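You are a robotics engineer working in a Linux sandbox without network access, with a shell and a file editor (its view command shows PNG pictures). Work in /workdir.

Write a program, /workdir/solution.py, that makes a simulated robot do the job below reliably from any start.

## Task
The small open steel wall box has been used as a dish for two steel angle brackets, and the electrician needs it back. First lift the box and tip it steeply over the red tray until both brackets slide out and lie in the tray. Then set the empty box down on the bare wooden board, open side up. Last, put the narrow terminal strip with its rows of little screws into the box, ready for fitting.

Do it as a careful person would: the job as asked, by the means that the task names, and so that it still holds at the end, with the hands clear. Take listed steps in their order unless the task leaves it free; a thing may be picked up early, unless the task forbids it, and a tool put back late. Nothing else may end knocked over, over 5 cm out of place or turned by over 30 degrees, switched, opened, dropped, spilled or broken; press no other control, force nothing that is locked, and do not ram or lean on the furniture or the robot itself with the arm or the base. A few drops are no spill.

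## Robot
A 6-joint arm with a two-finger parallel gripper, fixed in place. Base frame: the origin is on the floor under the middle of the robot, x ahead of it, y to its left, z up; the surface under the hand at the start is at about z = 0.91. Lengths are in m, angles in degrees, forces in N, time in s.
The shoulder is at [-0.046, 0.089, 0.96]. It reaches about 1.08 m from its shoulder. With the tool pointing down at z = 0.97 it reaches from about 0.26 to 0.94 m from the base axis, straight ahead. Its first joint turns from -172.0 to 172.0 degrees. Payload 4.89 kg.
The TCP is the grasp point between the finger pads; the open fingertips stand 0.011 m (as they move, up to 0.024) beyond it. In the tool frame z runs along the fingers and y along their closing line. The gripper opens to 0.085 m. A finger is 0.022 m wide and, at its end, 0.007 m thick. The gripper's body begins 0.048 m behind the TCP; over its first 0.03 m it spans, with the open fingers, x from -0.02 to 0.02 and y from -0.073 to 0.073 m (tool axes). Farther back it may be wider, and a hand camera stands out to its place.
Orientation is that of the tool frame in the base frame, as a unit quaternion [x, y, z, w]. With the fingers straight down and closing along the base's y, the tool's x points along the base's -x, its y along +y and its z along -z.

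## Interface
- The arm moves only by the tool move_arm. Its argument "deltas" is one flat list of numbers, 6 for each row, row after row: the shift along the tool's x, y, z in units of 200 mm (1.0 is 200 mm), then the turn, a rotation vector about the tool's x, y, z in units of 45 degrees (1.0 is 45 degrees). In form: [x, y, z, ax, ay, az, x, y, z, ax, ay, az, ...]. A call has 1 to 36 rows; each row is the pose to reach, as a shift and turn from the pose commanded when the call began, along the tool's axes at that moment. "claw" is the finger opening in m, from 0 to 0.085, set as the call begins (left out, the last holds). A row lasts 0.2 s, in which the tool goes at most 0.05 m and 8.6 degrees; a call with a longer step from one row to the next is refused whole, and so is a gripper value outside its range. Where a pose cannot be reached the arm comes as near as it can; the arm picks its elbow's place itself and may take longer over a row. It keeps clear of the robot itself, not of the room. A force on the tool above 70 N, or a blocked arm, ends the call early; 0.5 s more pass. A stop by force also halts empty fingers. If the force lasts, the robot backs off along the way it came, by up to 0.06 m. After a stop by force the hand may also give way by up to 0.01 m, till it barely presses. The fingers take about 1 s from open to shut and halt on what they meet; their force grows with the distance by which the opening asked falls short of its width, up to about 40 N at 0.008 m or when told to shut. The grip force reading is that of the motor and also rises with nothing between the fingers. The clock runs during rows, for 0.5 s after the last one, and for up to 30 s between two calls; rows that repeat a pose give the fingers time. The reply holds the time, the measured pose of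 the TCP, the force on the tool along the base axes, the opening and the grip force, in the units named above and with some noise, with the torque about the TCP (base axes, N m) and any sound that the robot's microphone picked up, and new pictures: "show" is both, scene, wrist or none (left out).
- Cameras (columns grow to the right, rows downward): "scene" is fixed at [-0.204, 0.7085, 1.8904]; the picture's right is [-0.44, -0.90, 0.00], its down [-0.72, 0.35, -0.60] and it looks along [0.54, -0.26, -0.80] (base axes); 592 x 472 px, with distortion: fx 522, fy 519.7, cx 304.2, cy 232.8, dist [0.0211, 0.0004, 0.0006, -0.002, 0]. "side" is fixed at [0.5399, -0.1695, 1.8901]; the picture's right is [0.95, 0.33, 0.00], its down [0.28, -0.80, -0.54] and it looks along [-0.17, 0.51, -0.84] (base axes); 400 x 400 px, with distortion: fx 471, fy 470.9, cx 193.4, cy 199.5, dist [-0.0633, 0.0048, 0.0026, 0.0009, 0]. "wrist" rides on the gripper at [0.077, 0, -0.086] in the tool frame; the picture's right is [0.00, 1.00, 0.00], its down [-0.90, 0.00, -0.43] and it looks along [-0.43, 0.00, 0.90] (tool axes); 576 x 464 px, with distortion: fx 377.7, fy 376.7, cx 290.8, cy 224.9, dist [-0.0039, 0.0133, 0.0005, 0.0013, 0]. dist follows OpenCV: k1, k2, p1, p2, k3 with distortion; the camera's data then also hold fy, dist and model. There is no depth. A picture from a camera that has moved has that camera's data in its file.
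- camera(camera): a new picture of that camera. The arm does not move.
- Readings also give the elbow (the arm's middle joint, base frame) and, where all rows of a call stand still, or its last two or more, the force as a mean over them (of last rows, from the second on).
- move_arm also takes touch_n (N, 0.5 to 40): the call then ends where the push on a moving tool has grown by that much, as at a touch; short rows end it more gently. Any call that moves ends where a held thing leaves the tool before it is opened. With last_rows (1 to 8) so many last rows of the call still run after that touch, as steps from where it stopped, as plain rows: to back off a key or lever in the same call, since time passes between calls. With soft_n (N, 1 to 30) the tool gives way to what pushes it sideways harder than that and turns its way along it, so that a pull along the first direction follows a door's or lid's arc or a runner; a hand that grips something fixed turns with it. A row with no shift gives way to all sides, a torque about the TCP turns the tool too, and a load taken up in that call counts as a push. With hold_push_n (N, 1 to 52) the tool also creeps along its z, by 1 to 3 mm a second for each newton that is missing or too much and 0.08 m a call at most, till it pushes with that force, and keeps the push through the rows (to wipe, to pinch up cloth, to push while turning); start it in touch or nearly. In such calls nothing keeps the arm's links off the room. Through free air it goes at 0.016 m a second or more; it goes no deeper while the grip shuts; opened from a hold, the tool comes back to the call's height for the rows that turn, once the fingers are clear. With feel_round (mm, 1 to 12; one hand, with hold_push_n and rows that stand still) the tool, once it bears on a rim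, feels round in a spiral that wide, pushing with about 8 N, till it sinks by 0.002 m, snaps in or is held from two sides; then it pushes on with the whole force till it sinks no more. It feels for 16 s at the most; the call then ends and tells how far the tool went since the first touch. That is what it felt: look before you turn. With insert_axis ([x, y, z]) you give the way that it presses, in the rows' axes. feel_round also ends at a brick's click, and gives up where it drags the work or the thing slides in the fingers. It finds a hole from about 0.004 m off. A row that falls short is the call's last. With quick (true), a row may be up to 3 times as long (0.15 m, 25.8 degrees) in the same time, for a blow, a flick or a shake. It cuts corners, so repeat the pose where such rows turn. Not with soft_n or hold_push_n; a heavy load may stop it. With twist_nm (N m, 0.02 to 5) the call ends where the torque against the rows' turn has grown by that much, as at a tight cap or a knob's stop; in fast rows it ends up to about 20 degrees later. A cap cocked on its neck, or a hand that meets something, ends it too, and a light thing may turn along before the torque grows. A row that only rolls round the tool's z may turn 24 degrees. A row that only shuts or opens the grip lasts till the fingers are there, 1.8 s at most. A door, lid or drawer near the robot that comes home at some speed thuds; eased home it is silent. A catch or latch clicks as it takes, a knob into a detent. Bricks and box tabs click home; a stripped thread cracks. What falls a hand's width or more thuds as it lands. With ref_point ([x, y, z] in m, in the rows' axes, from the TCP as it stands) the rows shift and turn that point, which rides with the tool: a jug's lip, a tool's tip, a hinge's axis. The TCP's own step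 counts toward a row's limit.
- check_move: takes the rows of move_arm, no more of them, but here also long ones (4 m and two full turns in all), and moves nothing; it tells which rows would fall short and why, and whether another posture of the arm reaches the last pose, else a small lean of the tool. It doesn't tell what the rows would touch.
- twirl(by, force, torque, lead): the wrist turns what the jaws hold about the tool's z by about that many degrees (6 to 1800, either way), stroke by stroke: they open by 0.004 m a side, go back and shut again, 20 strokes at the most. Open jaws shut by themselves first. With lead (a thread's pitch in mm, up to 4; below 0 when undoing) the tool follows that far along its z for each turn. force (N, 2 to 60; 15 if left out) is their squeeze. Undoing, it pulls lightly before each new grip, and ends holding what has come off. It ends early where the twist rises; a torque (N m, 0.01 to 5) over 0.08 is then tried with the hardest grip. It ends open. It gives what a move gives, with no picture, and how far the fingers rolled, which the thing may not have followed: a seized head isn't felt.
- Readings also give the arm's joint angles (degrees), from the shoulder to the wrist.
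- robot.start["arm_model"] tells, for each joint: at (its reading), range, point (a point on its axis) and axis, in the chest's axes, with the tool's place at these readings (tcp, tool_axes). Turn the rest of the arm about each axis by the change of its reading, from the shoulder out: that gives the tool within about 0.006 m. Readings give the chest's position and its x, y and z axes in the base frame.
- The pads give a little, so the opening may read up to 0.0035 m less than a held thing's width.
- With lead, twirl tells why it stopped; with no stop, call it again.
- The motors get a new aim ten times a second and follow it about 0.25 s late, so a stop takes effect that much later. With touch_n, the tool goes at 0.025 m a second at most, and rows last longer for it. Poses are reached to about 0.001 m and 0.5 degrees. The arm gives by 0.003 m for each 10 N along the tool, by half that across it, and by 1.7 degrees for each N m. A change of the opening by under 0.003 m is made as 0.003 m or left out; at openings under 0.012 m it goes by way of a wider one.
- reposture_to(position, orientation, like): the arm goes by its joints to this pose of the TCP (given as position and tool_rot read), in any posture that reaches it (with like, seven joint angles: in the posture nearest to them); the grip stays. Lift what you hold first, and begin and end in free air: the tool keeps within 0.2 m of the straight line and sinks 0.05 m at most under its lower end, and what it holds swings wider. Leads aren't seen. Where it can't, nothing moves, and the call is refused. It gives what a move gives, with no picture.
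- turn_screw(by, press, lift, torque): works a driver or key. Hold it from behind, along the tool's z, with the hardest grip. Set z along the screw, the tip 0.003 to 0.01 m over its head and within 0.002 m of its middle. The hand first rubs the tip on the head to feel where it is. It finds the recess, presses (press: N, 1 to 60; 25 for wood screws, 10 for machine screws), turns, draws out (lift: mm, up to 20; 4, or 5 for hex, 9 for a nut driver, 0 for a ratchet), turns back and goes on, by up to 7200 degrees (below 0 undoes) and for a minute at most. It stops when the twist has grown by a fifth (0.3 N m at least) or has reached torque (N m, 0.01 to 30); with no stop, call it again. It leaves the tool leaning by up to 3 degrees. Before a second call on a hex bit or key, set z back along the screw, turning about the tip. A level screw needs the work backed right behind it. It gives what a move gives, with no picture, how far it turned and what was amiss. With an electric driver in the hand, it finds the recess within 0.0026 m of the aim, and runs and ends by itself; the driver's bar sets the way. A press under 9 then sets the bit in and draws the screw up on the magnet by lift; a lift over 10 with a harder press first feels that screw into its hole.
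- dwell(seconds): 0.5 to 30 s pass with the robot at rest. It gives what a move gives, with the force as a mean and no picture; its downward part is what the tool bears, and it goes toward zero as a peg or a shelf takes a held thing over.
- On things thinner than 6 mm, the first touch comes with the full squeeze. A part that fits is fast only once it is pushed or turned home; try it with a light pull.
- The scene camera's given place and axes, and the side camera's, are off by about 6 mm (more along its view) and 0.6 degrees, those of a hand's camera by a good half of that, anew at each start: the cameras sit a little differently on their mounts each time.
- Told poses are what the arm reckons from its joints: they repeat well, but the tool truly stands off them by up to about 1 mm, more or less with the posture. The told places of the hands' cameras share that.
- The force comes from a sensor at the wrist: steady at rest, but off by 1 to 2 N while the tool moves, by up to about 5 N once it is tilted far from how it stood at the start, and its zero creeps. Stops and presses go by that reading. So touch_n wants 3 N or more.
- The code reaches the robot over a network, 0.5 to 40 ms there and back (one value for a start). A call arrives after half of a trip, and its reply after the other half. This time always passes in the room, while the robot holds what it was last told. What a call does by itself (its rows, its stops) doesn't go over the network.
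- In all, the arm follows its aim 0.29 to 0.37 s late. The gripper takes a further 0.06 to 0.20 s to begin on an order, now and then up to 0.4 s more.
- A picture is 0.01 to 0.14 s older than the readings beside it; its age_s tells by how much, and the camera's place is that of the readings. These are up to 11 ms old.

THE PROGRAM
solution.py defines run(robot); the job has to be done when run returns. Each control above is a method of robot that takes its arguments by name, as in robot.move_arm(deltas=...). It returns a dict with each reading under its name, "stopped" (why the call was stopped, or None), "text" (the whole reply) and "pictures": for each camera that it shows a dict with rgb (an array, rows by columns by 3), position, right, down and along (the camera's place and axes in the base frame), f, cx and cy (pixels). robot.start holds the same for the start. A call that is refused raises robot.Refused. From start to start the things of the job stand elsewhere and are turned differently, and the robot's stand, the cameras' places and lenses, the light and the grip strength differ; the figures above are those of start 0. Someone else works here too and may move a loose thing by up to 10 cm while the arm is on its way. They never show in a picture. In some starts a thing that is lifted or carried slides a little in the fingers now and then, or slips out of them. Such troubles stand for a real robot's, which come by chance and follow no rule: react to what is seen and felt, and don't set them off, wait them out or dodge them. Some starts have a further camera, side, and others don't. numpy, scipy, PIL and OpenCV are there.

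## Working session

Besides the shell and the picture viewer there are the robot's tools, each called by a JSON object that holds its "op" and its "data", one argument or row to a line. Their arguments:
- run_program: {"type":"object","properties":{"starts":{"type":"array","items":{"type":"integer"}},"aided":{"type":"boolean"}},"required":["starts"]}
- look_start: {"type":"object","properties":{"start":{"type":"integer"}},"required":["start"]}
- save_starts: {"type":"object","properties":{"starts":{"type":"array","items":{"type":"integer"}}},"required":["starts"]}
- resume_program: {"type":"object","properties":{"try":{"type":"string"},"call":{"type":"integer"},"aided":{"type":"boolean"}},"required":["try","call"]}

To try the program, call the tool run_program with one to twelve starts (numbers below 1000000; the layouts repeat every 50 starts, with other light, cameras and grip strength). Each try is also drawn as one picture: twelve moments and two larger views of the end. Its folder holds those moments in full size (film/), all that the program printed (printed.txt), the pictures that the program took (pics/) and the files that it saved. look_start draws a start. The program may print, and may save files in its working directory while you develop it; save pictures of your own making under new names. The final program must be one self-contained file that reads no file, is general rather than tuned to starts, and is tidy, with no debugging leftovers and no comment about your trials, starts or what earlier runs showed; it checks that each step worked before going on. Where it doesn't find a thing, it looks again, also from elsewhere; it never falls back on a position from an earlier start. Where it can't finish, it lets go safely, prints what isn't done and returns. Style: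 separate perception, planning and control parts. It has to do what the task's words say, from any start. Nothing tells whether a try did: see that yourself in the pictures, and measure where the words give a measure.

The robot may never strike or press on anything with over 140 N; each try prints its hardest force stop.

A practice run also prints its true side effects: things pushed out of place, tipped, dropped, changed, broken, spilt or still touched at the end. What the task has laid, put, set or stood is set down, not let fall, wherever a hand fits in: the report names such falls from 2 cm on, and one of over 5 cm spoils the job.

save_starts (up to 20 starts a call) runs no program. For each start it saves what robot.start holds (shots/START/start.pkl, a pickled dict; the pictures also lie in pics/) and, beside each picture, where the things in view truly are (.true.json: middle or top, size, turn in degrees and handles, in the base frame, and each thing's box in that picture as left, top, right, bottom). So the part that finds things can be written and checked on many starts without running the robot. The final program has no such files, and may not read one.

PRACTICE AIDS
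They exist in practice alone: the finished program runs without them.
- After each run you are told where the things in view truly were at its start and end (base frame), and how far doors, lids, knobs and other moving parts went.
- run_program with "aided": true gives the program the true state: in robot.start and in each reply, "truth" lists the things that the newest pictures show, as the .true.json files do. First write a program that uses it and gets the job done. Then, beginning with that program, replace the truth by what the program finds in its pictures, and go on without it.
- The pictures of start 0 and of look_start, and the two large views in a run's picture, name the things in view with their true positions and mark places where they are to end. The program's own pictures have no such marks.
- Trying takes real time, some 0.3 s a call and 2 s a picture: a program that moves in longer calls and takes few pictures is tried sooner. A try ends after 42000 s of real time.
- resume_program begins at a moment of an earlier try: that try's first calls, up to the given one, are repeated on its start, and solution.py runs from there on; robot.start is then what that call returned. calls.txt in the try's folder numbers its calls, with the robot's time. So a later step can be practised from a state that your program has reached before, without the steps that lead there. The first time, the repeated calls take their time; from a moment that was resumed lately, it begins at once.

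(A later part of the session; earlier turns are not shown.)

```bash
cd /workdir && ls && cat src/1_geometry.py
```

```text
aidjob.py
common.py
exp1.py
exp2.py
exp3.py
explib.py
kin.py
mont.py
pics
runs
shots
solution.py
src
start0
tab.py
tplan.py
v
"""Tip the brackets out of the wall box into the tray, stand the box on the board and lay the strip in it.

Poses are 4 x 4 matrices in the base frame, lengths are in m and angles in degrees. A thing's frame lies in the
middle of its underside, with x along its length. The parts are geometry, perception, planning, control and the job.
"""
import itertools

import cv2
import numpy as np
from scipy.optimize import least_squares
from scipy.spatial.transform import Rotation

# ======================================================================================================================
# Geometry
# ======================================================================================================================

COUNTER = 0.91
SIZE = {
    "box": np.array([0.132, 0.072, 0.033]),
    "tray": np.array([0.260, 0.180, 0.060]),
    "board": np.array([0.160, 0.100, 0.018]),
    "strip": np.array([0.096, 0.020, 0.016]),
    "tin": np.array([0.064, 0.064, 0.045]),
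    "bracket": np.array([0.040, 0.040, 0.040]),
}
FLOOR = 0.003  # thickness of the box's and the tray's bottom
WIDE_OPEN = 0.085
X, Y, Z = 0, 1, 2


def turn(axis, angle):
    """Turn about a coordinate axis; angle may be an array."""
    angle = np.radians(angle)
    pose = np.tile(np.eye(4), np.shape(angle) + (1, 1))
    i, j = (axis + 1) % 3, (axis + 2) % 3
    pose[..., i, i] = pose[..., j, j] = np.cos(angle)
    pose[..., j, i] = np.sin(angle)
    pose[..., i, j] = -np.sin(angle)
    return pose


def shift(x=0.0, y=0.0, z=0.0):
    """Translation; the arguments may be arrays."""
    offset = np.stack(np.broadcast_arrays(x, y, z), -1)
    pose = np.tile(np.eye(4), offset.shape[:-1] + (1, 1))
    pose[..., :3, 3] = offset
    return pose


def standing(x, y, z, yaw):
    return shift(x, y, z) @ turn(Z, yaw)


def leaning(lean):
    """Hand that points down and leans toward x, with its camera in front."""
    return turn(Y, -lean) @ turn(X, 180.0)


def inverse(pose):
    return np.linalg.inv(pose)


def apply(pose, points):
    """Points (n, 3) carried by one pose or many: (..., n, 3)."""
    return points @ np.swapaxes(pose[..., :3, :3], -1, -2) + pose[..., None, :3, 3]


def yaw_of(pose):
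    return np.degrees(np.arctan2(pose[..., 1, 0], pose[..., 0, 0]))


def tilt_of(pose):
    return np.degrees(np.arccos(np.clip(pose[..., 2, 2], -1, 1)))


def bearing(point):
    return np.degrees(np.arctan2(point[..., 1], point[..., 0]))


def wrap(angle, period=360.0):
    return (angle + period / 2) % period - period / 2


def apart(a, b):
    """Distance and angle between poses."""
    trace = np.sum(a[..., :3, :3] * b[..., :3, :3], (-1, -2))
    return np.linalg.norm(a[..., :3, 3] - b[..., :3, 3], axis=-1), np.degrees(np.arccos(np.clip((trace - 1) / 2, -1, 1)))


def grid(*axes):
    """All combinations of the given values, as one flat array for each axis."""
    return [a.ravel().astype(float) for a in np.meshgrid(*axes, indexing="ij")]


def rectangle(length, width, height=0.0):
    """Corners of a centred rectangle, anticlockwise."""
    return np.array([(i * length / 2, j * width / 2, height) for i, j in ((1, -1), (1, 1), (-1, 1), (-1, -1))])


def corners(name):
    length, width, height = SIZE[name]
    return np.vstack([rectangle(length, width), rectangle(length, width, height)])


def along_ring(ring, step):
    """Evenly spaced points round a closed polygon."""
    sides = zip(ring, np.roll(ring, -1, 0))
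    return np.vstack([np.linspace(a, b, int(np.linalg.norm(b - a) / step) + 1, endpoint=False) for a, b in sides])


def lies_within(inner, outer, name, margin=0.0):
    """Whether the origin of pose inner is over the footprint of the named thing at pose outer."""
    offset = (inverse(outer) @ inner)[..., :2, 3]
    return np.all(np.abs(offset) <= SIZE[name][:2] / 2 - margin, -1)


def fingertip(opening):
    """How far the fingertips stand beyond the TCP."""
    return 0.024 - 0.013 * (opening / WIDE_OPEN) ** 2


def hand_balls(opening):
    """The gripper and its camera as rows of (x, y, z, radius) in the tool frame."""
    pad, tip = opening / 2, fingertip(opening)
    finger = [(x, pad + 0.0035, tip - z, 0.0037) for x in (-0.0078, 0, 0.0078) for z in np.arange(0.003, 0.036, 0.006)]
    finger += [(0, pad + 0.006, tip - z, 0.0065) for z in np.arange(0.014, 0.044, 0.007)]
    finger += [(x, pad + y, tip - 0.048, 0.0075) for x in (-0.006, 0.006) for y in (0.004, 0.015, 0.026)]
    finger += [(0, pad / 2 + 0.038, -0.058, 0.015), (0, 0.05, -0.08, 0.016), (0, 0.022, -0.072, 0.023)]
    body = [(0, 0, -0.072, 0.023), (0.082, 0, -0.097, 0.024), (0.05, 0, -0.11, 0.012)]
    body += [(0, 0, -z, 0.042) for z in (0.105, 0.135, 0.165, 0.195)]
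    return np.vstack([finger, np.array(finger) * (1, -1, 1, 1), body])


class Arm:
    """Kinematics of the arm, elbow up.

    A posture is (swivel, reach, rise, pitch, swing, roll): the first joint, the first wrist joint's place in the
    arm's plane, the pitch of the link behind it and the last two joints. Straight lines between postures stay in reach.
    """

    FLANGE = np.array([[-1.0, 0, 0, 0], [0, 0, 1, 0], [0, 1, 0, 0], [0, 0, 0, 1]])

    def __init__(self, start):
        model = start["arm_model"]
        used = [i for i, (low, high) in enumerate(model["range"]) if high > low]
        point, axis = np.array(model["point"])[used], np.array(model["axis"])[used]
        self.base = np.array(start["chest position"]) + point[0]
        self.upper = np.linalg.norm(np.cross(point[2] - point[1], axis[1]))
        self.fore = np.linalg.norm(np.cross(point[3] - point[2], axis[1]))
        self.side = (point[4] - point[0]) @ axis[1]
        self.knee = abs((point[5] - point[4]) @ axis[4])
        self.hand = abs((model["tcp"] - point[4]) @ axis[5])
        self.limits = np.array(model["range"])[used] + np.outer([3, 3, 3, 3, 3, 1], [1, -1])
        self.limits[0] = -112, 85  # keeps the arm in front of its own stand
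        self.limits[2, 0] = 9  # short of the stretched elbow
        self.limits[4] = 20, 160  # away from the stretched wrist

    def posture(self, pose):
        wrist = pose[..., :3, 3] - self.hand * pose[..., :3, 2] - self.base
        out = np.sqrt(np.maximum(np.sum(wrist[..., :2] ** 2, -1) - self.side ** 2, 1e-9))
        swivel = bearing(wrist) - np.degrees(np.arctan2(self.side, out))
        local = turn(Z, -swivel) @ pose
        swing = np.degrees(np.arccos(np.clip(local[..., 1, 2], -1, 1)))
        pitch = np.arctan2(-local[..., 0, 2], -local[..., 2, 2])
        rest = turn(X, swing) @ turn(Y, -np.degrees(pitch)) @ local @ self.FLANGE
        roll = np.degrees(np.arctan2(rest[..., 0, 2], rest[..., 0, 0]))
        reach, rise = out - self.knee * np.cos(pitch), wrist[..., 2] + self.knee * np.sin(pitch)
        return np.stack([swivel, reach, rise, np.degrees(pitch), swing, roll], -1)

    def _frames(self, posture):
        swivel, reach, rise, pitch, swing, roll = np.moveaxis(posture, -1, 0)
        plane = standing(*self.base, swivel)
        wrist = plane @ shift(reach, self.side, rise) @ turn(Y, pitch)
        tool = wrist @ shift(self.knee) @ turn(X, -swing) @ turn(Y, roll) @ self.FLANGE @ shift(z=self.hand)
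        return plane, wrist, tool

    def pose(self, posture):
        return self._frames(posture)[2]

    def joints(self, posture):
        swivel, reach, rise, pitch, swing, roll = np.moveaxis(posture, -1, 0)
        cosine = (reach ** 2 + rise ** 2 - self.upper ** 2 - self.fore ** 2) / (2 * self.upper * self.fore)
        elbow = np.arccos(np.clip(cosine, -1, 1))
        shoulder = np.arctan2(reach, rise) - np.arctan2(self.fore * np.sin(elbow), self.upper + self.fore * np.cos(elbow))
        shoulder, elbow = np.degrees(shoulder), np.degrees(elbow)
        return np.stack([swivel, shoulder, elbow, shoulder + elbow - pitch, swing, roll], -1)

    def reaches(self, pose):
        joints = self.joints(self.posture(pose))
        return np.all((joints >= self.limits[:, 0]) & (joints <= self.limits[:, 1]), -1)

    def eased(self, pose):
        """The pose, rolled by the few degrees that keep the last joint off its stop."""
        posture = self.posture(pose)
        posture[..., 5] = np.clip(posture[..., 5], self.limits[5, 0] + 0.2, self.limits[5, 1] - 0.2)
        return self.pose(posture)

    def link_balls(self, pose):
        """Centres (..., n, 3) and radii of balls that cover the links between shoulder and gripper."""
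        posture = self.posture(pose)
        plane, wrist, _ = self._frames(posture)
        joints = self.joints(posture)
        upper = plane @ turn(Y, joints[..., 1])
        fore = upper @ shift(z=self.upper) @ turn(Y, joints[..., 2])
        parts = [
            (upper, np.linspace((0, self.side, 0.6 * self.upper), (0, self.side, self.upper), 4), 0.055),
            (fore, np.linspace((0, 0.02, 0), (0, self.side + 0.015, 0), 4), 0.062),
            (fore, np.linspace((0, 0.007, 0.05), (0, 0.007, self.fore), 9), 0.046),
            (wrist, np.linspace((0, -self.side - 0.01, 0), (0, 0, 0), 5), 0.046),
            (wrist, np.linspace((-0.012, 0, 0), (self.knee + 0.012, 0, 0), 4), 0.046),
        ]
        centres = np.concatenate([apply(frame, points) for frame, points, _ in parts], -2)
        return centres, np.concatenate([np.full(len(points), radius) for _, points, radius in parts])


class Failure(Exception):
    """A step that could not be done."""
```

```bash
cd /workdir && cat src/3_planning.py
```

```text
# ======================================================================================================================
# Planning
# ======================================================================================================================

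LINK_MARGIN = 0.006  # kept round the arm's links on top of any clearance asked for
CEILING = 1.39  # underside of the wall cupboards, which begin this far from the base:
CEILING_FROM = 0.55
HOVER = 0.05  # height above a grasp or a release at which the last look is taken


class Load:
    """A thing in the hand, with its pose in the tool frame."""

    def __init__(self, name, pose):
        self.name, self.pose = name, pose

    def balls(self):
        length, width, height = SIZE[self.name]
        radius = 0.003
        rings = [rectangle(length - 2 * radius, width - 2 * radius, z) for z in (radius, height - radius)]
        points = apply(self.pose, np.vstack([along_ring(ring, 0.016) for ring in rings]))
        return np.column_stack([points, np.full(len(points), radius + 0.001)])


class Room:
    """Obstacles: the counter, the cupboards over it, the wall behind it and the things as blocks."""

    def __init__(self, things, base, without=(), full_box=False):
        self.blocks = []
        for name, pose in things.items():
            if name in without:
                continue
            if name in ("tray", "box"):
                self._add_open(name, pose, 0.012 if name == "tray" else 0.002)
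            else:
                self._add(pose, SIZE[name.split()[0]])
        if full_box and "box" not in without:
            self._add(things["box"], (0.1, 0.04, 0.044))
        # The wall may stand right behind the hindmost thing, turned either way.
        behind = bearing(things["board"][:3, 3] - base) + np.arange(-30, 31, 7.5)
        self.normals = turn(Z, behind)[:, :3, 0]
        spread = np.vstack([apply(pose, corners(name.split()[0])) for name, pose in things.items()])
        self.wall = np.max(spread @ self.normals.T, 0)

    def _add(self, pose, size):
        self.blocks.append((inverse(pose @ shift(z=size[2] / 2)), np.array(size) / 2))

    def _add_open(self, name, pose, wall):
        length, width, height = SIZE[name]
        self._add(pose, (length, width, FLOOR))
        for side in (-1, 1):
            self._add(pose @ shift(x=side * (length - wall) / 2), (wall, width, height))
            self._add(pose @ shift(y=side * (width - wall) / 2), (length, wall, height))

    def gap(self, centres, radii, counter=True, wall=True):
        """Least distance from each set of balls (..., n, 3) to an obstacle."""
        gap = np.maximum(CEILING - centres[..., 2], CEILING_FROM - np.linalg.norm(centres[..., :2], axis=-1))
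        if counter:
            gap = np.minimum(gap, centres[..., 2] - COUNTER)
        if wall:
            gap = np.minimum(gap, np.min(self.wall - centres @ self.normals.T, -1))
        for to_block, half in self.blocks:
            out = np.abs(centres @ to_block[:3, :3].T + to_block[:3, 3]) - half
            gap = np.minimum(gap, np.linalg.norm(np.maximum(out, 0), axis=-1) + np.minimum(out.max(-1), 0))
        return np.min(gap - radii, -1)


def shortfall(gap, wanted):
    """Cost of having less clearance than wanted; infinite where there is none."""
    return np.where(gap > 0, (np.maximum(wanted - gap, 0) / wanted) ** 2, np.inf)


def ranked(cost):
    """Indices of the feasible candidates, cheapest first."""
    return [i for i in np.argsort(cost, kind="stable") if np.isfinite(cost[i])]


class Planner:
    """Chooses poses and paths that are in reach and clear of the things, whose poses it is given in a dict."""

    def __init__(self, arm, things):
        self.arm, self.things = arm, things
        self.box_full = True

    def room(self, without=(), **elsewhere):
        return Room({**self.things, **elsewhere}, self.arm.base, without, self.box_full)

    def clearance(self, poses, room, opening, load=None, near_counter=False):
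        """Clearance of arm, hand and load at each tool pose; minus infinity out of reach."""
        flat = poses.reshape(-1, 4, 4)
        gap = np.full(len(flat), -np.inf)
        balls = hand_balls(opening) if load is None else np.vstack([hand_balls(opening), load.balls()])
        reachable = np.flatnonzero(self.arm.reaches(flat))
        for part in np.array_split(reachable, len(reachable) // 500 + 1):
            links, radii = self.arm.link_balls(flat[part])
            of_hand = room.gap(apply(flat[part], balls[:, :3]), balls[:, 3], counter=not near_counter)
            gap[part] = np.minimum(of_hand, room.gap(links, radii + LINK_MARGIN))
        return gap.reshape(poses.shape[:-2])

    def drawn_back(self, pose, rise):
        """The pose raised, and drawn toward the base as far as is needed to stay in reach."""
        flat = pose.reshape(-1, 4, 4)
        inward = self.arm.base[:2] - flat[:, :2, 3]
        inward /= np.linalg.norm(inward, axis=-1, keepdims=True)
        back = np.arange(0, 0.15, 0.004)[:, None]
        tries = shift(back * inward[:, 0], back * inward[:, 1], rise) @ flat
        side = np.sign(self.arm.posture(flat)[:, 5])
        posture = self.arm.posture(tries)
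        over = (np.sign(posture[..., 5]) != side) & (np.abs(posture[..., 5]) > 150)
        posture[..., 5] = np.clip(posture[..., 5] + 360 * side * over, *(self.arm.limits[5] + (0.2, -0.2)))
        tries = self.arm.pose(posture)
        return tries[np.argmax(self.arm.reaches(tries), 0), np.arange(len(flat))].reshape(pose.shape)

    def descent(self, poses):
        """For each pose, some poses on the way down to it."""
        return np.stack([self.drawn_back(poses, rise) for rise in (HOVER, 0.03, 0.015)] + [poses], 1)

    def between(self, start, goal, count=24):
        """Poses on the straight line between the two poses' postures."""
        return self.arm.pose(np.linspace(self.arm.posture(start), self.arm.posture(goal), count))

    def routes(self, start, goal, opening, load):
        """Paths from start to goal, the lowest clear one first."""
        room = self.room(without=[load.name] if load else [])
        first, last = self.clearance(np.array([start, goal]), room, opening, load)
        wanted = np.minimum(0.015, np.minimum(first + np.linspace(0, 0.1, 48), last + np.linspace(0.1, 0, 48)) - 0.002)
        found = []
        for rise in (0.0, 0.025, 0.05, 0.08, 0.12, 0.16):
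            if rise:
                top = max(start[2, 3], goal[2, 3]) + rise - 0.025
                a, b = (self.drawn_back(pose, top - pose[2, 3]) for pose in (start, goal))
                path = np.vstack([self.between(start, a, 8), self.between(a, b, 32), self.between(b, goal, 8)])
            else:
                path = self.between(start, goal, 48)
            gap = self.clearance(path, room, opening, load)
            spare = np.min((gap - wanted)[1:])
            if spare >= 0 or np.min(gap[1:]) > 0.003:
                found.append((min(spare, 0.0), path))
        return [path for _, path in sorted(found, key=lambda item: -item[0])]

    # ---- the box

    def box_grasps(self, box, leans):
        """Grasps across the box's width as (pose, opening), best first. A leaning hand leaves the box's mouth free."""
        end, lean, back, depth = grid((0, 180), leans, (0.04, 0.03, 0.02, 0.01), (0.027, 0.022, 0.017))
        dip = fingertip(SIZE["box"][1]) * np.cos(np.radians(lean)) + 0.011 * np.sin(np.radians(lean))
        height = SIZE["box"][2] - depth + dip
        poses = self.arm.eased(box @ turn(Z, end) @ shift(-back, 0, height) @ leaning(lean))
        room = self.room(without=["box"], box=box)
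        gap = self.clearance(self.descent(poses), room, WIDE_OPEN).min(1)
        cost = 2 * shortfall(gap - 0.001, 0.008) + np.abs(lean - leans[0]) / 20
        cost += np.abs(back - 0.03) * 20 + (0.027 - depth) * 80
        return [poses[i] for i in ranked(cost)]

    def parking(self, load, was):
        """Tool pose that stands the held box near where it was, at a place that leaves room for a leaning grasp."""
        x, y, yaw = grid(np.arange(-0.15, 0.151, 0.015), np.arange(-0.15, 0.151, 0.015), (-15, 0, 15))
        centre = was[:3, 3]
        spots = standing(centre[0] + x, centre[1] + y, COUNTER, bearing(centre - self.arm.base) + yaw)
        spread = np.vstack([apply(pose, corners(name.split()[0])) for name, pose in {**self.things, "box": was}.items()])
        hull = cv2.convexHull(spread[:, :2].astype(np.float32))
        on_counter = np.array([cv2.pointPolygonTest(hull, tuple(map(float, s[:2, 3])), True) > 0.03 for s in spots])
        room = self.room(without=["box"])
        regrasp = self.arm.eased(spots @ shift(-0.03, 0, 0.025) @ leaning(45.0))
        gap = self.clearance(regrasp, room, WIDE_OPEN, near_counter=True)
        poses = spots @ inverse(load.pose)
        gap = np.minimum(gap, self.clearance(poses, room, WIDE_OPEN, load, near_counter=True))
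        cost = np.where(on_counter, 3 * shortfall(gap, 0.015) + 10 * np.hypot(x, y) + np.abs(yaw) / 100, np.inf)
        return [poses[i] for i in ranked(cost)]

    def pours(self, load, side, tilt):
        """Paths that roll the level box over the tray till its far end hangs down, then tip it on, best first.

        Each is a pair of pose arrays: the roll and the tip. side is the sign of the last joint's angle.
        """
        tray = self.things["tray"]
        hand = inverse(load.pose)
        lean = np.degrees(np.arctan2(hand[0, 2], -hand[2, 2]))
        rolled, tipped = np.linspace(0, 1, 13), np.linspace(0, 1, 9)
        roll = np.concatenate([rolled, np.ones(9)])
        sunk = np.concatenate([np.zeros(13), np.minimum(1, 3 * tipped)])
        leans = np.concatenate([lean + (92 - 2 * lean) * rolled, 92 - lean + (tilt - 92) * np.maximum(0, 1.5 * tipped - 0.5)])
        options = grid(np.arange(-45, 46, 7.5), (0.04, 0.025, 0.01, -0.01, -0.03), (0.046, 0.056, 0.068, 0.085))
        veer, ahead, height = (a[:, None] for a in options)
        heading = bearing(tray[:3, 3] - self.arm.base) + veer
        poses = turn(Z, heading) @ leaning(leans) @ turn(Z, -side * 180 * roll)
        box = poses @ load.pose
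        length, _, depth = SIZE["box"]
        spout = np.outer(np.sin(roll * np.pi / 2), (length / 2, 0, depth))
        spout = np.einsum("cnij,nj->cni", box[..., :3, :3], spout) + box[..., :3, 3]
        lowest = apply(box, corners("box"))[..., 2].min(-1)
        above = np.maximum(height, SIZE["tray"][2] + 0.018)
        forward = ahead - 0.04 * (1 - sunk) * np.where(ahead < 0.04, 1, 0.5)
        poses[..., 0, 3] = tray[0, 3] + forward * np.cos(np.radians(heading)) - spout[..., 0]
        poses[..., 1, 3] = tray[1, 3] + forward * np.sin(np.radians(heading)) - spout[..., 1]
        poses[..., 2, 3] = tray[2, 3] + above + (height - above) * sunk - lowest
        gap = self.clearance(poses, self.room(without=["box"]), SIZE["box"][1], load).min(1)
        last_joint = self.arm.posture(poses)[..., 5]
        steady = (np.abs(np.diff(last_joint, axis=1)).max(1) < 45) & (last_joint[:, 0] * side > 0)
        veer, ahead, height = options
        # The brackets run out toward the hand: there has to be tray on that side of the spout.
        direction = np.abs(turn(Z, heading[:, 0] - yaw_of(tray))[:, :2, 0]) + 1e-6
        run = ahead + np.min((SIZE["tray"][:2] / 2 - 0.008) / direction, 1)
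        cost = 3 * shortfall(gap - 0.002, 0.012) + 4 * shortfall(run - 0.06, 0.08) + 25 * height + np.abs(veer) / 200
        return [(poses[i, :13], poses[i, 12:]) for i in ranked(np.where(steady, cost, np.inf))]

    def box_places(self, load):
        """Tool poses that stand the box squarely on the board where the strip can still be laid in, best first."""
        board = self.things["board"]
        outward = bearing(board[:3, 3] - self.arm.base)
        square = wrap(yaw_of(board) - outward, 180)
        veers = np.concatenate([np.arange(-90, 91, 4), [square, square - 180 * np.sign(square)]])
        veer, near = grid(veers, np.arange(0, 0.031, 0.003))
        centre = board @ shift(z=SIZE["board"][2])
        inward = -near * np.array([np.cos(np.radians(outward)), np.sin(np.radians(outward))])[:, None]
        spots = standing(centre[0, 3] + inward[0], centre[1, 3] + inward[1], centre[2, 3], outward + veer)
        poses = spots @ inverse(load.pose)
        room = self.room(without=["box", "board"])
        gap = self.clearance(self.descent(poses), room, WIDE_OPEN, load).min(1)
        half = SIZE["box"][:2] / 2
        sole = np.column_stack([*grid(np.linspace(-half[0], half[0], 23), np.linspace(-half[1], half[1], 13)), np.zeros(299)])
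        over = np.abs(apply(inverse(centre) @ spots, sole)[..., :2]) - SIZE["board"][:2] / 2 + 0.004
        overhang = np.mean(np.clip(over.max(-1) / 0.006, 0, 1), -1)
        lay = spots[:, None] @ shift(-0.016, 0, FLOOR + 0.027) @ leaning(np.array([25.0, 35.0, 45.0, 50.0]))
        lay_gap = self.clearance(lay, room, 0.03).max(1)
        cost = 0.5 * shortfall(gap - 0.001, 0.007) + shortfall(lay_gap, 0.008) + 4 * overhang + 15 * near
        cost += np.abs(veer) / 600 + np.abs(wrap(veer - square, 180)) / 300
        return [poses[i] for i in ranked(cost)]

    # ---- the strip

    def strip_places(self, load):
        """Tool poses that lay the held strip along the middle of the box's floor, best first, and their costs."""
        end, askew, near = grid((0, 180), (0, -3, 3, -6, 6, -10, 10), (0, 0.004, 0.008))
        poses = self.things["box"] @ turn(Z, end) @ standing(-near, 0, FLOOR, askew) @ inverse(load.pose)
        room = self.room(without=["strip"])
        room.blocks = [block for block in room.blocks if block[1][2] > FLOOR / 2]
        gap = self.clearance(self.descent(poses), room, SIZE["strip"][1] + 0.007).min(1)
        cost = shortfall(gap, 0.008) + np.abs(askew) / 10 + 60 * near
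        return [(poses[i], cost[i]) for i in ranked(cost)]

    def strip_grasps(self, strip):
        """Grasps across the strip with which it can also be laid in the box, as (pose, opening), best first."""
        room = self.room(without=["strip"])
        room.blocks = [block for block in room.blocks if block[1][2] > FLOOR / 2]
        found = []
        for lean, ahead in itertools.product((25.0, 35.0, 45.0, 50.0, 10.0), (0, -0.01, 0.01, -0.02, 0.02, -0.03, 0.03)):
            tip, sine, cosine = fingertip(SIZE["strip"][1]), np.sin(np.radians(lean)), np.cos(np.radians(lean))
            hold = shift(ahead - tip * sine + 0.011 * cosine, 0, 0.0025 + tip * cosine + 0.011 * sine) @ leaning(lean)
            places = self.strip_places(Load("strip", inverse(hold)))
            if not places:
                continue
            poses = self.arm.eased(strip @ turn(Z, np.array([0.0, 180.0])) @ hold)
            for opening in (0.044, 0.036, 0.03):
                gap = self.clearance(self.descent(poses), room, opening, near_counter=True).min(1)
                spin = np.abs(self.arm.posture(poses)[:, 5] - self.arm.posture(places[0][0])[5])
                cost = places[0][1] + 2 * shortfall(gap, 0.01) + spin / 900 + abs(lean - 30) / 100
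                cost += (ahead / 0.025) ** 2 + (0.044 - opening) * 40
                found += [(cost[i], poses[i], opening) for i in ranked(cost)]
        return [item[1:] for item in sorted(found, key=lambda item: item[0])]
```

```bash
cd /workdir && cat src/4_control.py aidjob.py tplan.py common.py mont.py
```

```text
# ======================================================================================================================
# Control
# ======================================================================================================================


class Dropped(Failure):
    """The held thing has left the fingers."""


class Blocked(Failure):
    """A move did not get to its end."""


class Hand:
    """Moves the tool along paths of poses and works the gripper."""

    MAX_ROWS = 36

    def __init__(self, robot):
        self.robot = robot
        self.reply = robot.start
        self.aim = self.pose  # the commanded pose, from which a call's rows count
        self.load = None

    @property
    def pose(self):
        pose = shift(*self.reply["position"])
        pose[:3, :3] = Rotation.from_quat(self.reply["tool_rot"]).as_matrix()
        return pose

    @property
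    def opening(self):
        return self.reply["opening"]

    def holds(self, name):
        return abs(self.opening - SIZE[name][1]) < 0.005

    def _deltas(self, poses):
        local = inverse(self.aim) @ poses
        turns = Rotation.from_matrix(local[:, :3, :3]).as_rotvec(degrees=True)
        return np.column_stack([local[:, :3, 3] / 0.2, turns / 45]).ravel().tolist()

    def _rows(self, path, step, angle):
        """The path from the commanded pose on, cut into even rows."""
        path = np.vstack([self.aim[None], path])
        length, turned = apart(path[:-1], path[1:])
        way = np.concatenate([[0], np.cumsum(np.maximum(length / step, turned / angle) + 1e-6)])
        at = np.interp(np.linspace(0, way[-1], int(np.ceil(way[-1])) + 1)[1:], way, np.arange(len(path)))
        index = np.minimum(at.astype(int), len(path) - 2)
        share = (at - index)[:, None]
        a, b = path[index], path[index + 1]
        start = Rotation.from_matrix(a[:, :3, :3])
        swing = (start.inv() * Rotation.from_matrix(b[:, :3, :3])).as_rotvec()
        rows = shift(*(a[:, :3, 3] + share * (b - a)[:, :3, 3]).T)
        rows[:, :3, :3] = (start * Rotation.from_rotvec(share * swing)).as_matrix()
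        return rows

    def can_follow(self, path):
        """Asks the robot whether it gets along the path without meeting its limits or itself."""
        rows = self._rows(path, 0.04, 12.0)
        rows = rows[np.unique(np.linspace(0, len(rows) - 1, self.MAX_ROWS).round().astype(int))]
        try:
            return "fall short" not in self.robot.check_move(deltas=self._deltas(rows))["text"]
        except self.robot.Refused:
            return True

    def _call(self, rows, **options):
        """One call of move_arm; tells whether it got to its last row."""
        self.reply = self.robot.move_arm(deltas=self._deltas(rows), **options)
        distance, angle = apart(self.pose, rows[-1])
        arrived = not self.reply["stopped"] and distance < 0.004 and angle < 2
        if arrived:
            self.aim = rows[-1]
        elif "changed by as much" in (self.reply["stopped"] or ""):
            self.aim = shift(*(self.pose - rows[-1])[:3, 3]) @ rows[np.argmin(apart(rows, self.pose)[0])]
            self.aim[:3, 3] = self.pose[:3, 3]
        else:
            self.aim = self.pose
        if self.load and not self.holds(self.load.name):
            name, self.load = self.load.name, None
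            raise Dropped(f"the {name} slipped out of the fingers")
        return arrived

    def follow(self, path, step=0.03, angle=6.0):
        """Goes along a path through free air."""
        rows = self._rows(np.reshape(path, (-1, 4, 4)), step, angle)
        for part in np.array_split(rows, -(-len(rows) // self.MAX_ROWS)):
            if not self._call(part):
                raise Blocked(f"the arm stopped short: {self.reply['stopped'] or 'out of reach'}")

    def feel(self, path, step=0.004, force=4.0):
        """Goes slowly along a short path; tells whether it ended at a touch."""
        rows = self._rows(np.reshape(path, (-1, 4, 4)), step, 2.0)
        for part in np.array_split(rows, -(-len(rows) // self.MAX_ROWS)):
            if not self._call(part, touch_n=force):
                return True
        return False

    def grip(self, opening):
        """Sets the fingers and waits till they are there."""
        rows = 3 + int(abs(self.opening - opening) / 0.017)
        self._call(np.array([self.aim] * rows), claw=float(opening))

    def picture(self, camera):
        """A new picture, or None where there is no such camera."""
        if camera not in self.robot.start["pictures"]:
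            return None
        return self.robot.camera(camera=camera)["pictures"][camera]


import json
class Logged:
    def __init__(s,r): s.r=r; s.start=r.start; s.Refused=r.Refused; s.n=0; s.tag=''; s.log=[]; s.truth=r.start.get('truth'); s.note('start',r.start,{})
    def note(s,name,rep,kw):
        extra={k:v for k,v in rep.items() if k not in s.start and not k.startswith(('joints allow','stopped in','every row','mean force','stops so'))}
        if rep.get('pictures') and 'truth' in rep: s.truth=rep['truth']
        if name in('move_arm','dwell') or extra:
            print(f"#{s.n} {s.tag} {name} t={rep.get('clock')} p={rep.get('position')} op={rep.get('opening')} F={rep.get('force')}",{k:v for k,v in kw.items() if k!='deltas'} or '',(rep['stopped'] or '')[:110],extra or '')
        s.log.append(dict(n=s.n,tag=s.tag,name=name,rep={k:v for k,v in rep.items() if k!='pictures'},cams=list(rep.get('pictures') or {})))
        json.dump(s.log,open('log.json','w'))
    def __getattr__(s,name):
        def f(**kw):
            rep=getattr(s.r,name)(**kw); s.n+=1; s.note(name,rep,kw); return rep
        return f
NAMES={'double back box':'box','bare skirting sample':'board','terminal strip':'strip','odds tray':'tray','tin of flux':'tin'}
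def held(name,thing,tool):
    H=inverse(tool)@thing
    if H[2,0]+H[0,0]<0: H=H@turn(Z,180.)
    p=np.degrees(np.arctan2(-H[2,0],H[0,0]))
    return Load(name,shift(H[0,3],0,H[2,3])@turn(Y,p)@turn(X,180.))
def run(robot):
    np.set_printoptions(precision=3,suppress=True,linewidth=200)
    R=Logged(robot); arm=Arm(robot.start); H=Hand(R); T={}; P=Planner(arm,T); seen={}
    def upd():
        for t in R.truth:
            if t['name'] in NAMES:
                n=NAMES[t['name']]; new=standing(*t['centre'][:2],t['foot_top_z'][0],t['yaw'])
                if H.load and H.load.name==n: print('   held',n,(inverse(H.pose)@[*t['centre'],1])[:3],t['tilt']); continue
                if n in T and (apart(T[n],new)[0]>.004 or apart(T[n],new)[1]>3): print('   MOVED',n,T[n][:3,3],round(yaw_of(T[n])),'->',t['centre'],t['yaw'],t['tilt'])
                T[n]=new
    def look(tag,*cams):
        R.tag=tag
        for c in cams or ('wrist',): H.picture(c); upd()
    def go(goal):
        for path in P.routes(H.aim,goal,H.opening,H.load):
            if H.can_follow(path): return H.follow(path)
        raise Failure('no route')
    upd()
    H.follow(shift(z=1.13-H.aim[2,3])@H.aim)
    look('low')
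    def pick(name,plan):
        for k in range(4):
            was=T[name].copy(); g,op=plan()
            if k==0:
                go(P.drawn_back(g,.13)); look(name+'_far')
                if apart(was,T[name])[0]>.004: continue
            if abs(op-H.opening)>.003: H.grip(op)
            go(P.drawn_back(g,HOVER)); look(name+'_near')
            if apart(was,T[name])[0]>.004: continue
            if H.feel(P.descent(g[None])[0]): print('TOUCHED'); H.follow(P.drawn_back(g,HOVER)); continue
            H.grip(0); look(name+'_closed')
            if not H.holds(name): H.grip(op); H.follow(P.drawn_back(g,HOVER)); continue
            H.load=held(name,T[name],g); H.follow(P.drawn_back(g,.08),step=.02); look(name+'_lifted'); return
        raise Failure('no pick')
    def put(pose,op):
        name=H.load.name
        go(P.drawn_back(pose,HOVER)); look(name+'_over','wrist','scene')
        H.follow(P.descent(pose[None])[0][:3],step=.012)
        t=H.feel(shift(z=-.006)@pose,step=.002); print('touch',t,(H.pose-pose)[:3,3])
        T[name]=H.pose@H.load.pose; T[name]=standing(*T[name][:3,3],yaw_of(T[name])); H.load=None; H.grip(op)
        H.follow(P.descent(pose[None])[0][2::-1],step=.015); H.follow(P.drawn_back(pose,.12)); look(name+'_put')
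    try:
        for n in ('board','tray','strip'):
            c=T[n][:3,3]; az=bearing(c-arm.base)+15*np.sign(arm.posture(T['box']@leaning(45.))[5])*-1
            v=P.drawn_back(standing(c[0],c[1],1.0,az)@shift(-.06)@leaning(42.),.12)
            go(v); look('see_'+n)
        if not P.box_grasps(T['box'],(45.,)):
            was=T['box']; pick('box',lambda:(P.box_grasps(T['box'],(25.,15.,5.))[0],.085)); put(P.parking(H.load,was)[0],.085)
        pick('box',lambda:(P.box_grasps(T['box'],(45.,))[0],.085))
        side=np.sign(arm.posture(H.aim)[5]); a,b=P.pours(H.load,side,118)[0]
        go(a[0]); look('over_tray','wrist','scene','side'); a,b=P.pours(H.load,side,118)[0]; go(a[0])
        H.follow(a,step=.02); look('rolled'); H.follow(b,step=.008,angle=2.); R.dwell(seconds=.7); look('tipped','wrist','scene')
        lip=(H.pose@H.load.pose@[.066,0,.033,1])[:3]; fr=inverse(standing(*lip,bearing(H.pose[:3,2])))
        print('BRK',side,[(np.round((fr@[*t['centre'],1])[:3],3).tolist(),t['tilt']) for t in R.truth if 'brack' in t['name']])
        H.follow(np.vstack([b[::-1],a[::-1]]),step=.02); look('level','wrist','scene'); P.box_full=False
        p=P.box_places(H.load)[0]; go(P.drawn_back(shift(z=.0)@p@shift(y=-.1),.12)); look('beside_board'); 
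        put(P.box_places(H.load)[0],.085)
        pick('strip',lambda:P.strip_grasps(T['strip'])[0])
        go(P.drawn_back(P.strip_places(H.load)[0][0],.12)); look('over_box')
        put(P.strip_places(H.load)[0][0],.027)
        c=T['tray'][:3,3]; H.grip(.085); go(P.drawn_back(standing(c[0],c[1],1.0,bearing(c-arm.base)-15*np.sign(arm.posture(H.aim)[5]))@shift(-.06)@leaning(42.),.12)); look('end','wrist','scene','side')
    except (Failure,IndexError) as e:
        print('FAILED',repr(e)); R.dwell(seconds=1); look('failed','wrist','scene','side'); print([(t['name'],t['centre'],t['yaw'],t['tilt']) for t in R.truth])
import time,sys
from common import load,starts
for f in ('1_geometry','3_planning'): exec(open(f'src/{f}.py').read())
np.set_printoptions(precision=3,suppress=True,linewidth=200)
def things(t): return {n:standing(*t[n]['centre'][:2],COUNTER,t[n]['yaw']) for n in ('box','tray','board','strip','tin') if n in t}
def held(name,thing,tool):
    H=inverse(tool)@thing
    if H[2,0]<0 or (abs(H[2,0])<.3 and H[0,0]<0): H=H@turn(Z,180.)
    p=np.degrees(np.arctan2(-H[2,0],H[0,0]))
    return Load(name,shift(H[0,3],0,H[2,3])@turn(Y,p)@turn(X,180.))
if __name__=='__main__':
  for s in (eval(sys.argv[1]) if len(sys.argv)>1 else starts()):
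    d,t=load(s);arm=Arm(d);T=things(t);P=Planner(arm,T);t0=time.time();o=f'{s:2d} '
    g=P.box_grasps(T['box'],(45.,))
    if not g:
        g=P.box_grasps(T['box'],(25.,15.,5.)); o+=f'SHIFT {len(g)} '
        pk=P.parking(held('box',T['box'],g[0]),T['box']); nb=pk[0]@held('box',T['box'],g[0]).pose; o+=f'{(inverse(T["box"])@nb)[:2,3]} '; T['box']=nb
        g=P.box_grasps(T['box'],(45.,))
    g=g[0]; L=held('box',T['box'],g); o+=f'g{inverse(L.pose)[[0,2],3]} gap{P.clearance(g,P.room(["box"]),.085,near_counter=True)*1000:.0f} '
    side=np.sign(arm.posture(g)[5]); pr=P.pours(L,side,118)
    if pr:
        a,b=pr[0]; B=b[-1]@L.pose; lip=(B@[.066,0,.033,1])[:3]-T['tray'][:3,3]
        o+=f'| pour{side:+.0f} ahead{np.hypot(*lip[:2])*np.sign(lip[:2]@b[-1][:2,2]):.3f} h{lip[2]:.3f} tilt{tilt_of(B):.0f} gap{P.clearance(np.vstack([a,b]),P.room(["box"]),.072,L).min()*1000:.0f} rt{len(P.routes(P.drawn_back(g,.08),a[0],.072,L))} '
    else: o+='| NOPOUR '
    P.box_full=False
    pl=P.box_places(L)
    if pl:
        B=pl[0]@L.pose; r=inverse(T['board'])@B; o+=f'| place {r[:2,3]} yaw{wrap(yaw_of(r),180):.0f} elb{arm.joints(arm.posture(pl[0]))[2]:.0f} '; T['box']=B
        sg=P.strip_grasps(T['strip'])
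        if sg:
            L2=held('strip',T['strip'],sg[0][0]); sp=P.strip_places(L2)
            o+=f'| strip lean{tilt_of(sg[0][0]@turn(X,180.)):.0f} x{inverse(L2.pose)[0,3]:.3f} op{sg[0][1]} '
            if sp: r=inverse(B)@sp[0][0]@L2.pose; o+=f'{r[:2,3]} {wrap(yaw_of(r),180):.0f} c{sp[0][1]:.2f} elb{arm.joints(arm.posture(sp[0][0]))[2]:.0f}'
            else: o+='NOLAY'
        else: o+='| NOSTRIP'
    else: o+='| NOPLACE'
    print(o,f'{time.time()-t0:.1f}s')
import pickle,json,glob,os,numpy as np
SHORT={'double back box':'box','bare skirting sample':'board','angle bracket':'brk','terminal strip':'strip','odds tray':'tray','tin of flux':'tin'}
def load(s):
    d=pickle.load(open(f'/workdir/shots/{s}/start.pkl','rb'))
    th={}
    for f in glob.glob(f'/workdir/shots/{s}/pics/*.true.json'):
        cam=f.split('_')[-1].split('.')[0]
        for t in json.load(open(f))['things']:
            k=(t['name'],tuple(t['centre']))
            th.setdefault(k,dict(t,cams={}))['cams'][cam]=t.get('box')
    out={}
    for k in sorted(th):
        n=SHORT.get(k[0],k[0])
        if n=='brk': out.setdefault('brk',[]).append(th[k])
        else: out[n]=th[k]
    return d,out
def starts(): return sorted(map(int,os.listdir('/workdir/shots')))
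def proj(c,P):
    d=P-c['position']
    x=d@c['right'];y=d@c['down'];z=d@c['along']
    x=x/z;y=y/z
    k1,k2,p1,p2,k3=c['dist'];r2=x*x+y*y
    g=1+k1*r2+k2*r2*r2+k3*r2**3
    xd=x*g+2*p1*x*y+p2*(r2+2*x*x);yd=y*g+p1*(r2+2*y*y)+2*p2*x*y
    return np.stack([c['f']*xd+c['cx'],c['fy']*yd+c['cy']],-1),z
import sys,pickle,cv2,numpy as np
def mont(ims,cols,path,w=400):
    out=[]
    for tag,im in ims:
        im=cv2.resize(np.ascontiguousarray(im),(w,int(w*.8)),interpolation=cv2.INTER_AREA if im.shape[1]>w else cv2.INTER_CUBIC); cv2.putText(im,str(tag),(4,18),0,.6,(0,255,255),2); out.append(im)
    out+=[out[0]*0]*(-len(out)%cols)
    cv2.imwrite(path,np.vstack([np.hstack(out[i:i+cols]) for i in range(0,len(out),cols)]),[1,90])
if __name__=='__main__':
    L=pickle.load(open(sys.argv[1]+'/log.pkl','rb'))
    idx=eval(sys.argv[3]) if len(sys.argv)>3 else range(len(L))
    mont([(f'{i} {L[i][0]}',L[i][1]['pictures'][sys.argv[2]]['rgb'][:,:,::-1]) for i in idx],int(sys.argv[4]) if len(sys.argv)>4 else 5,'v/a.jpg',int(sys.argv[5]) if len(sys.argv)>5 else 360)
```

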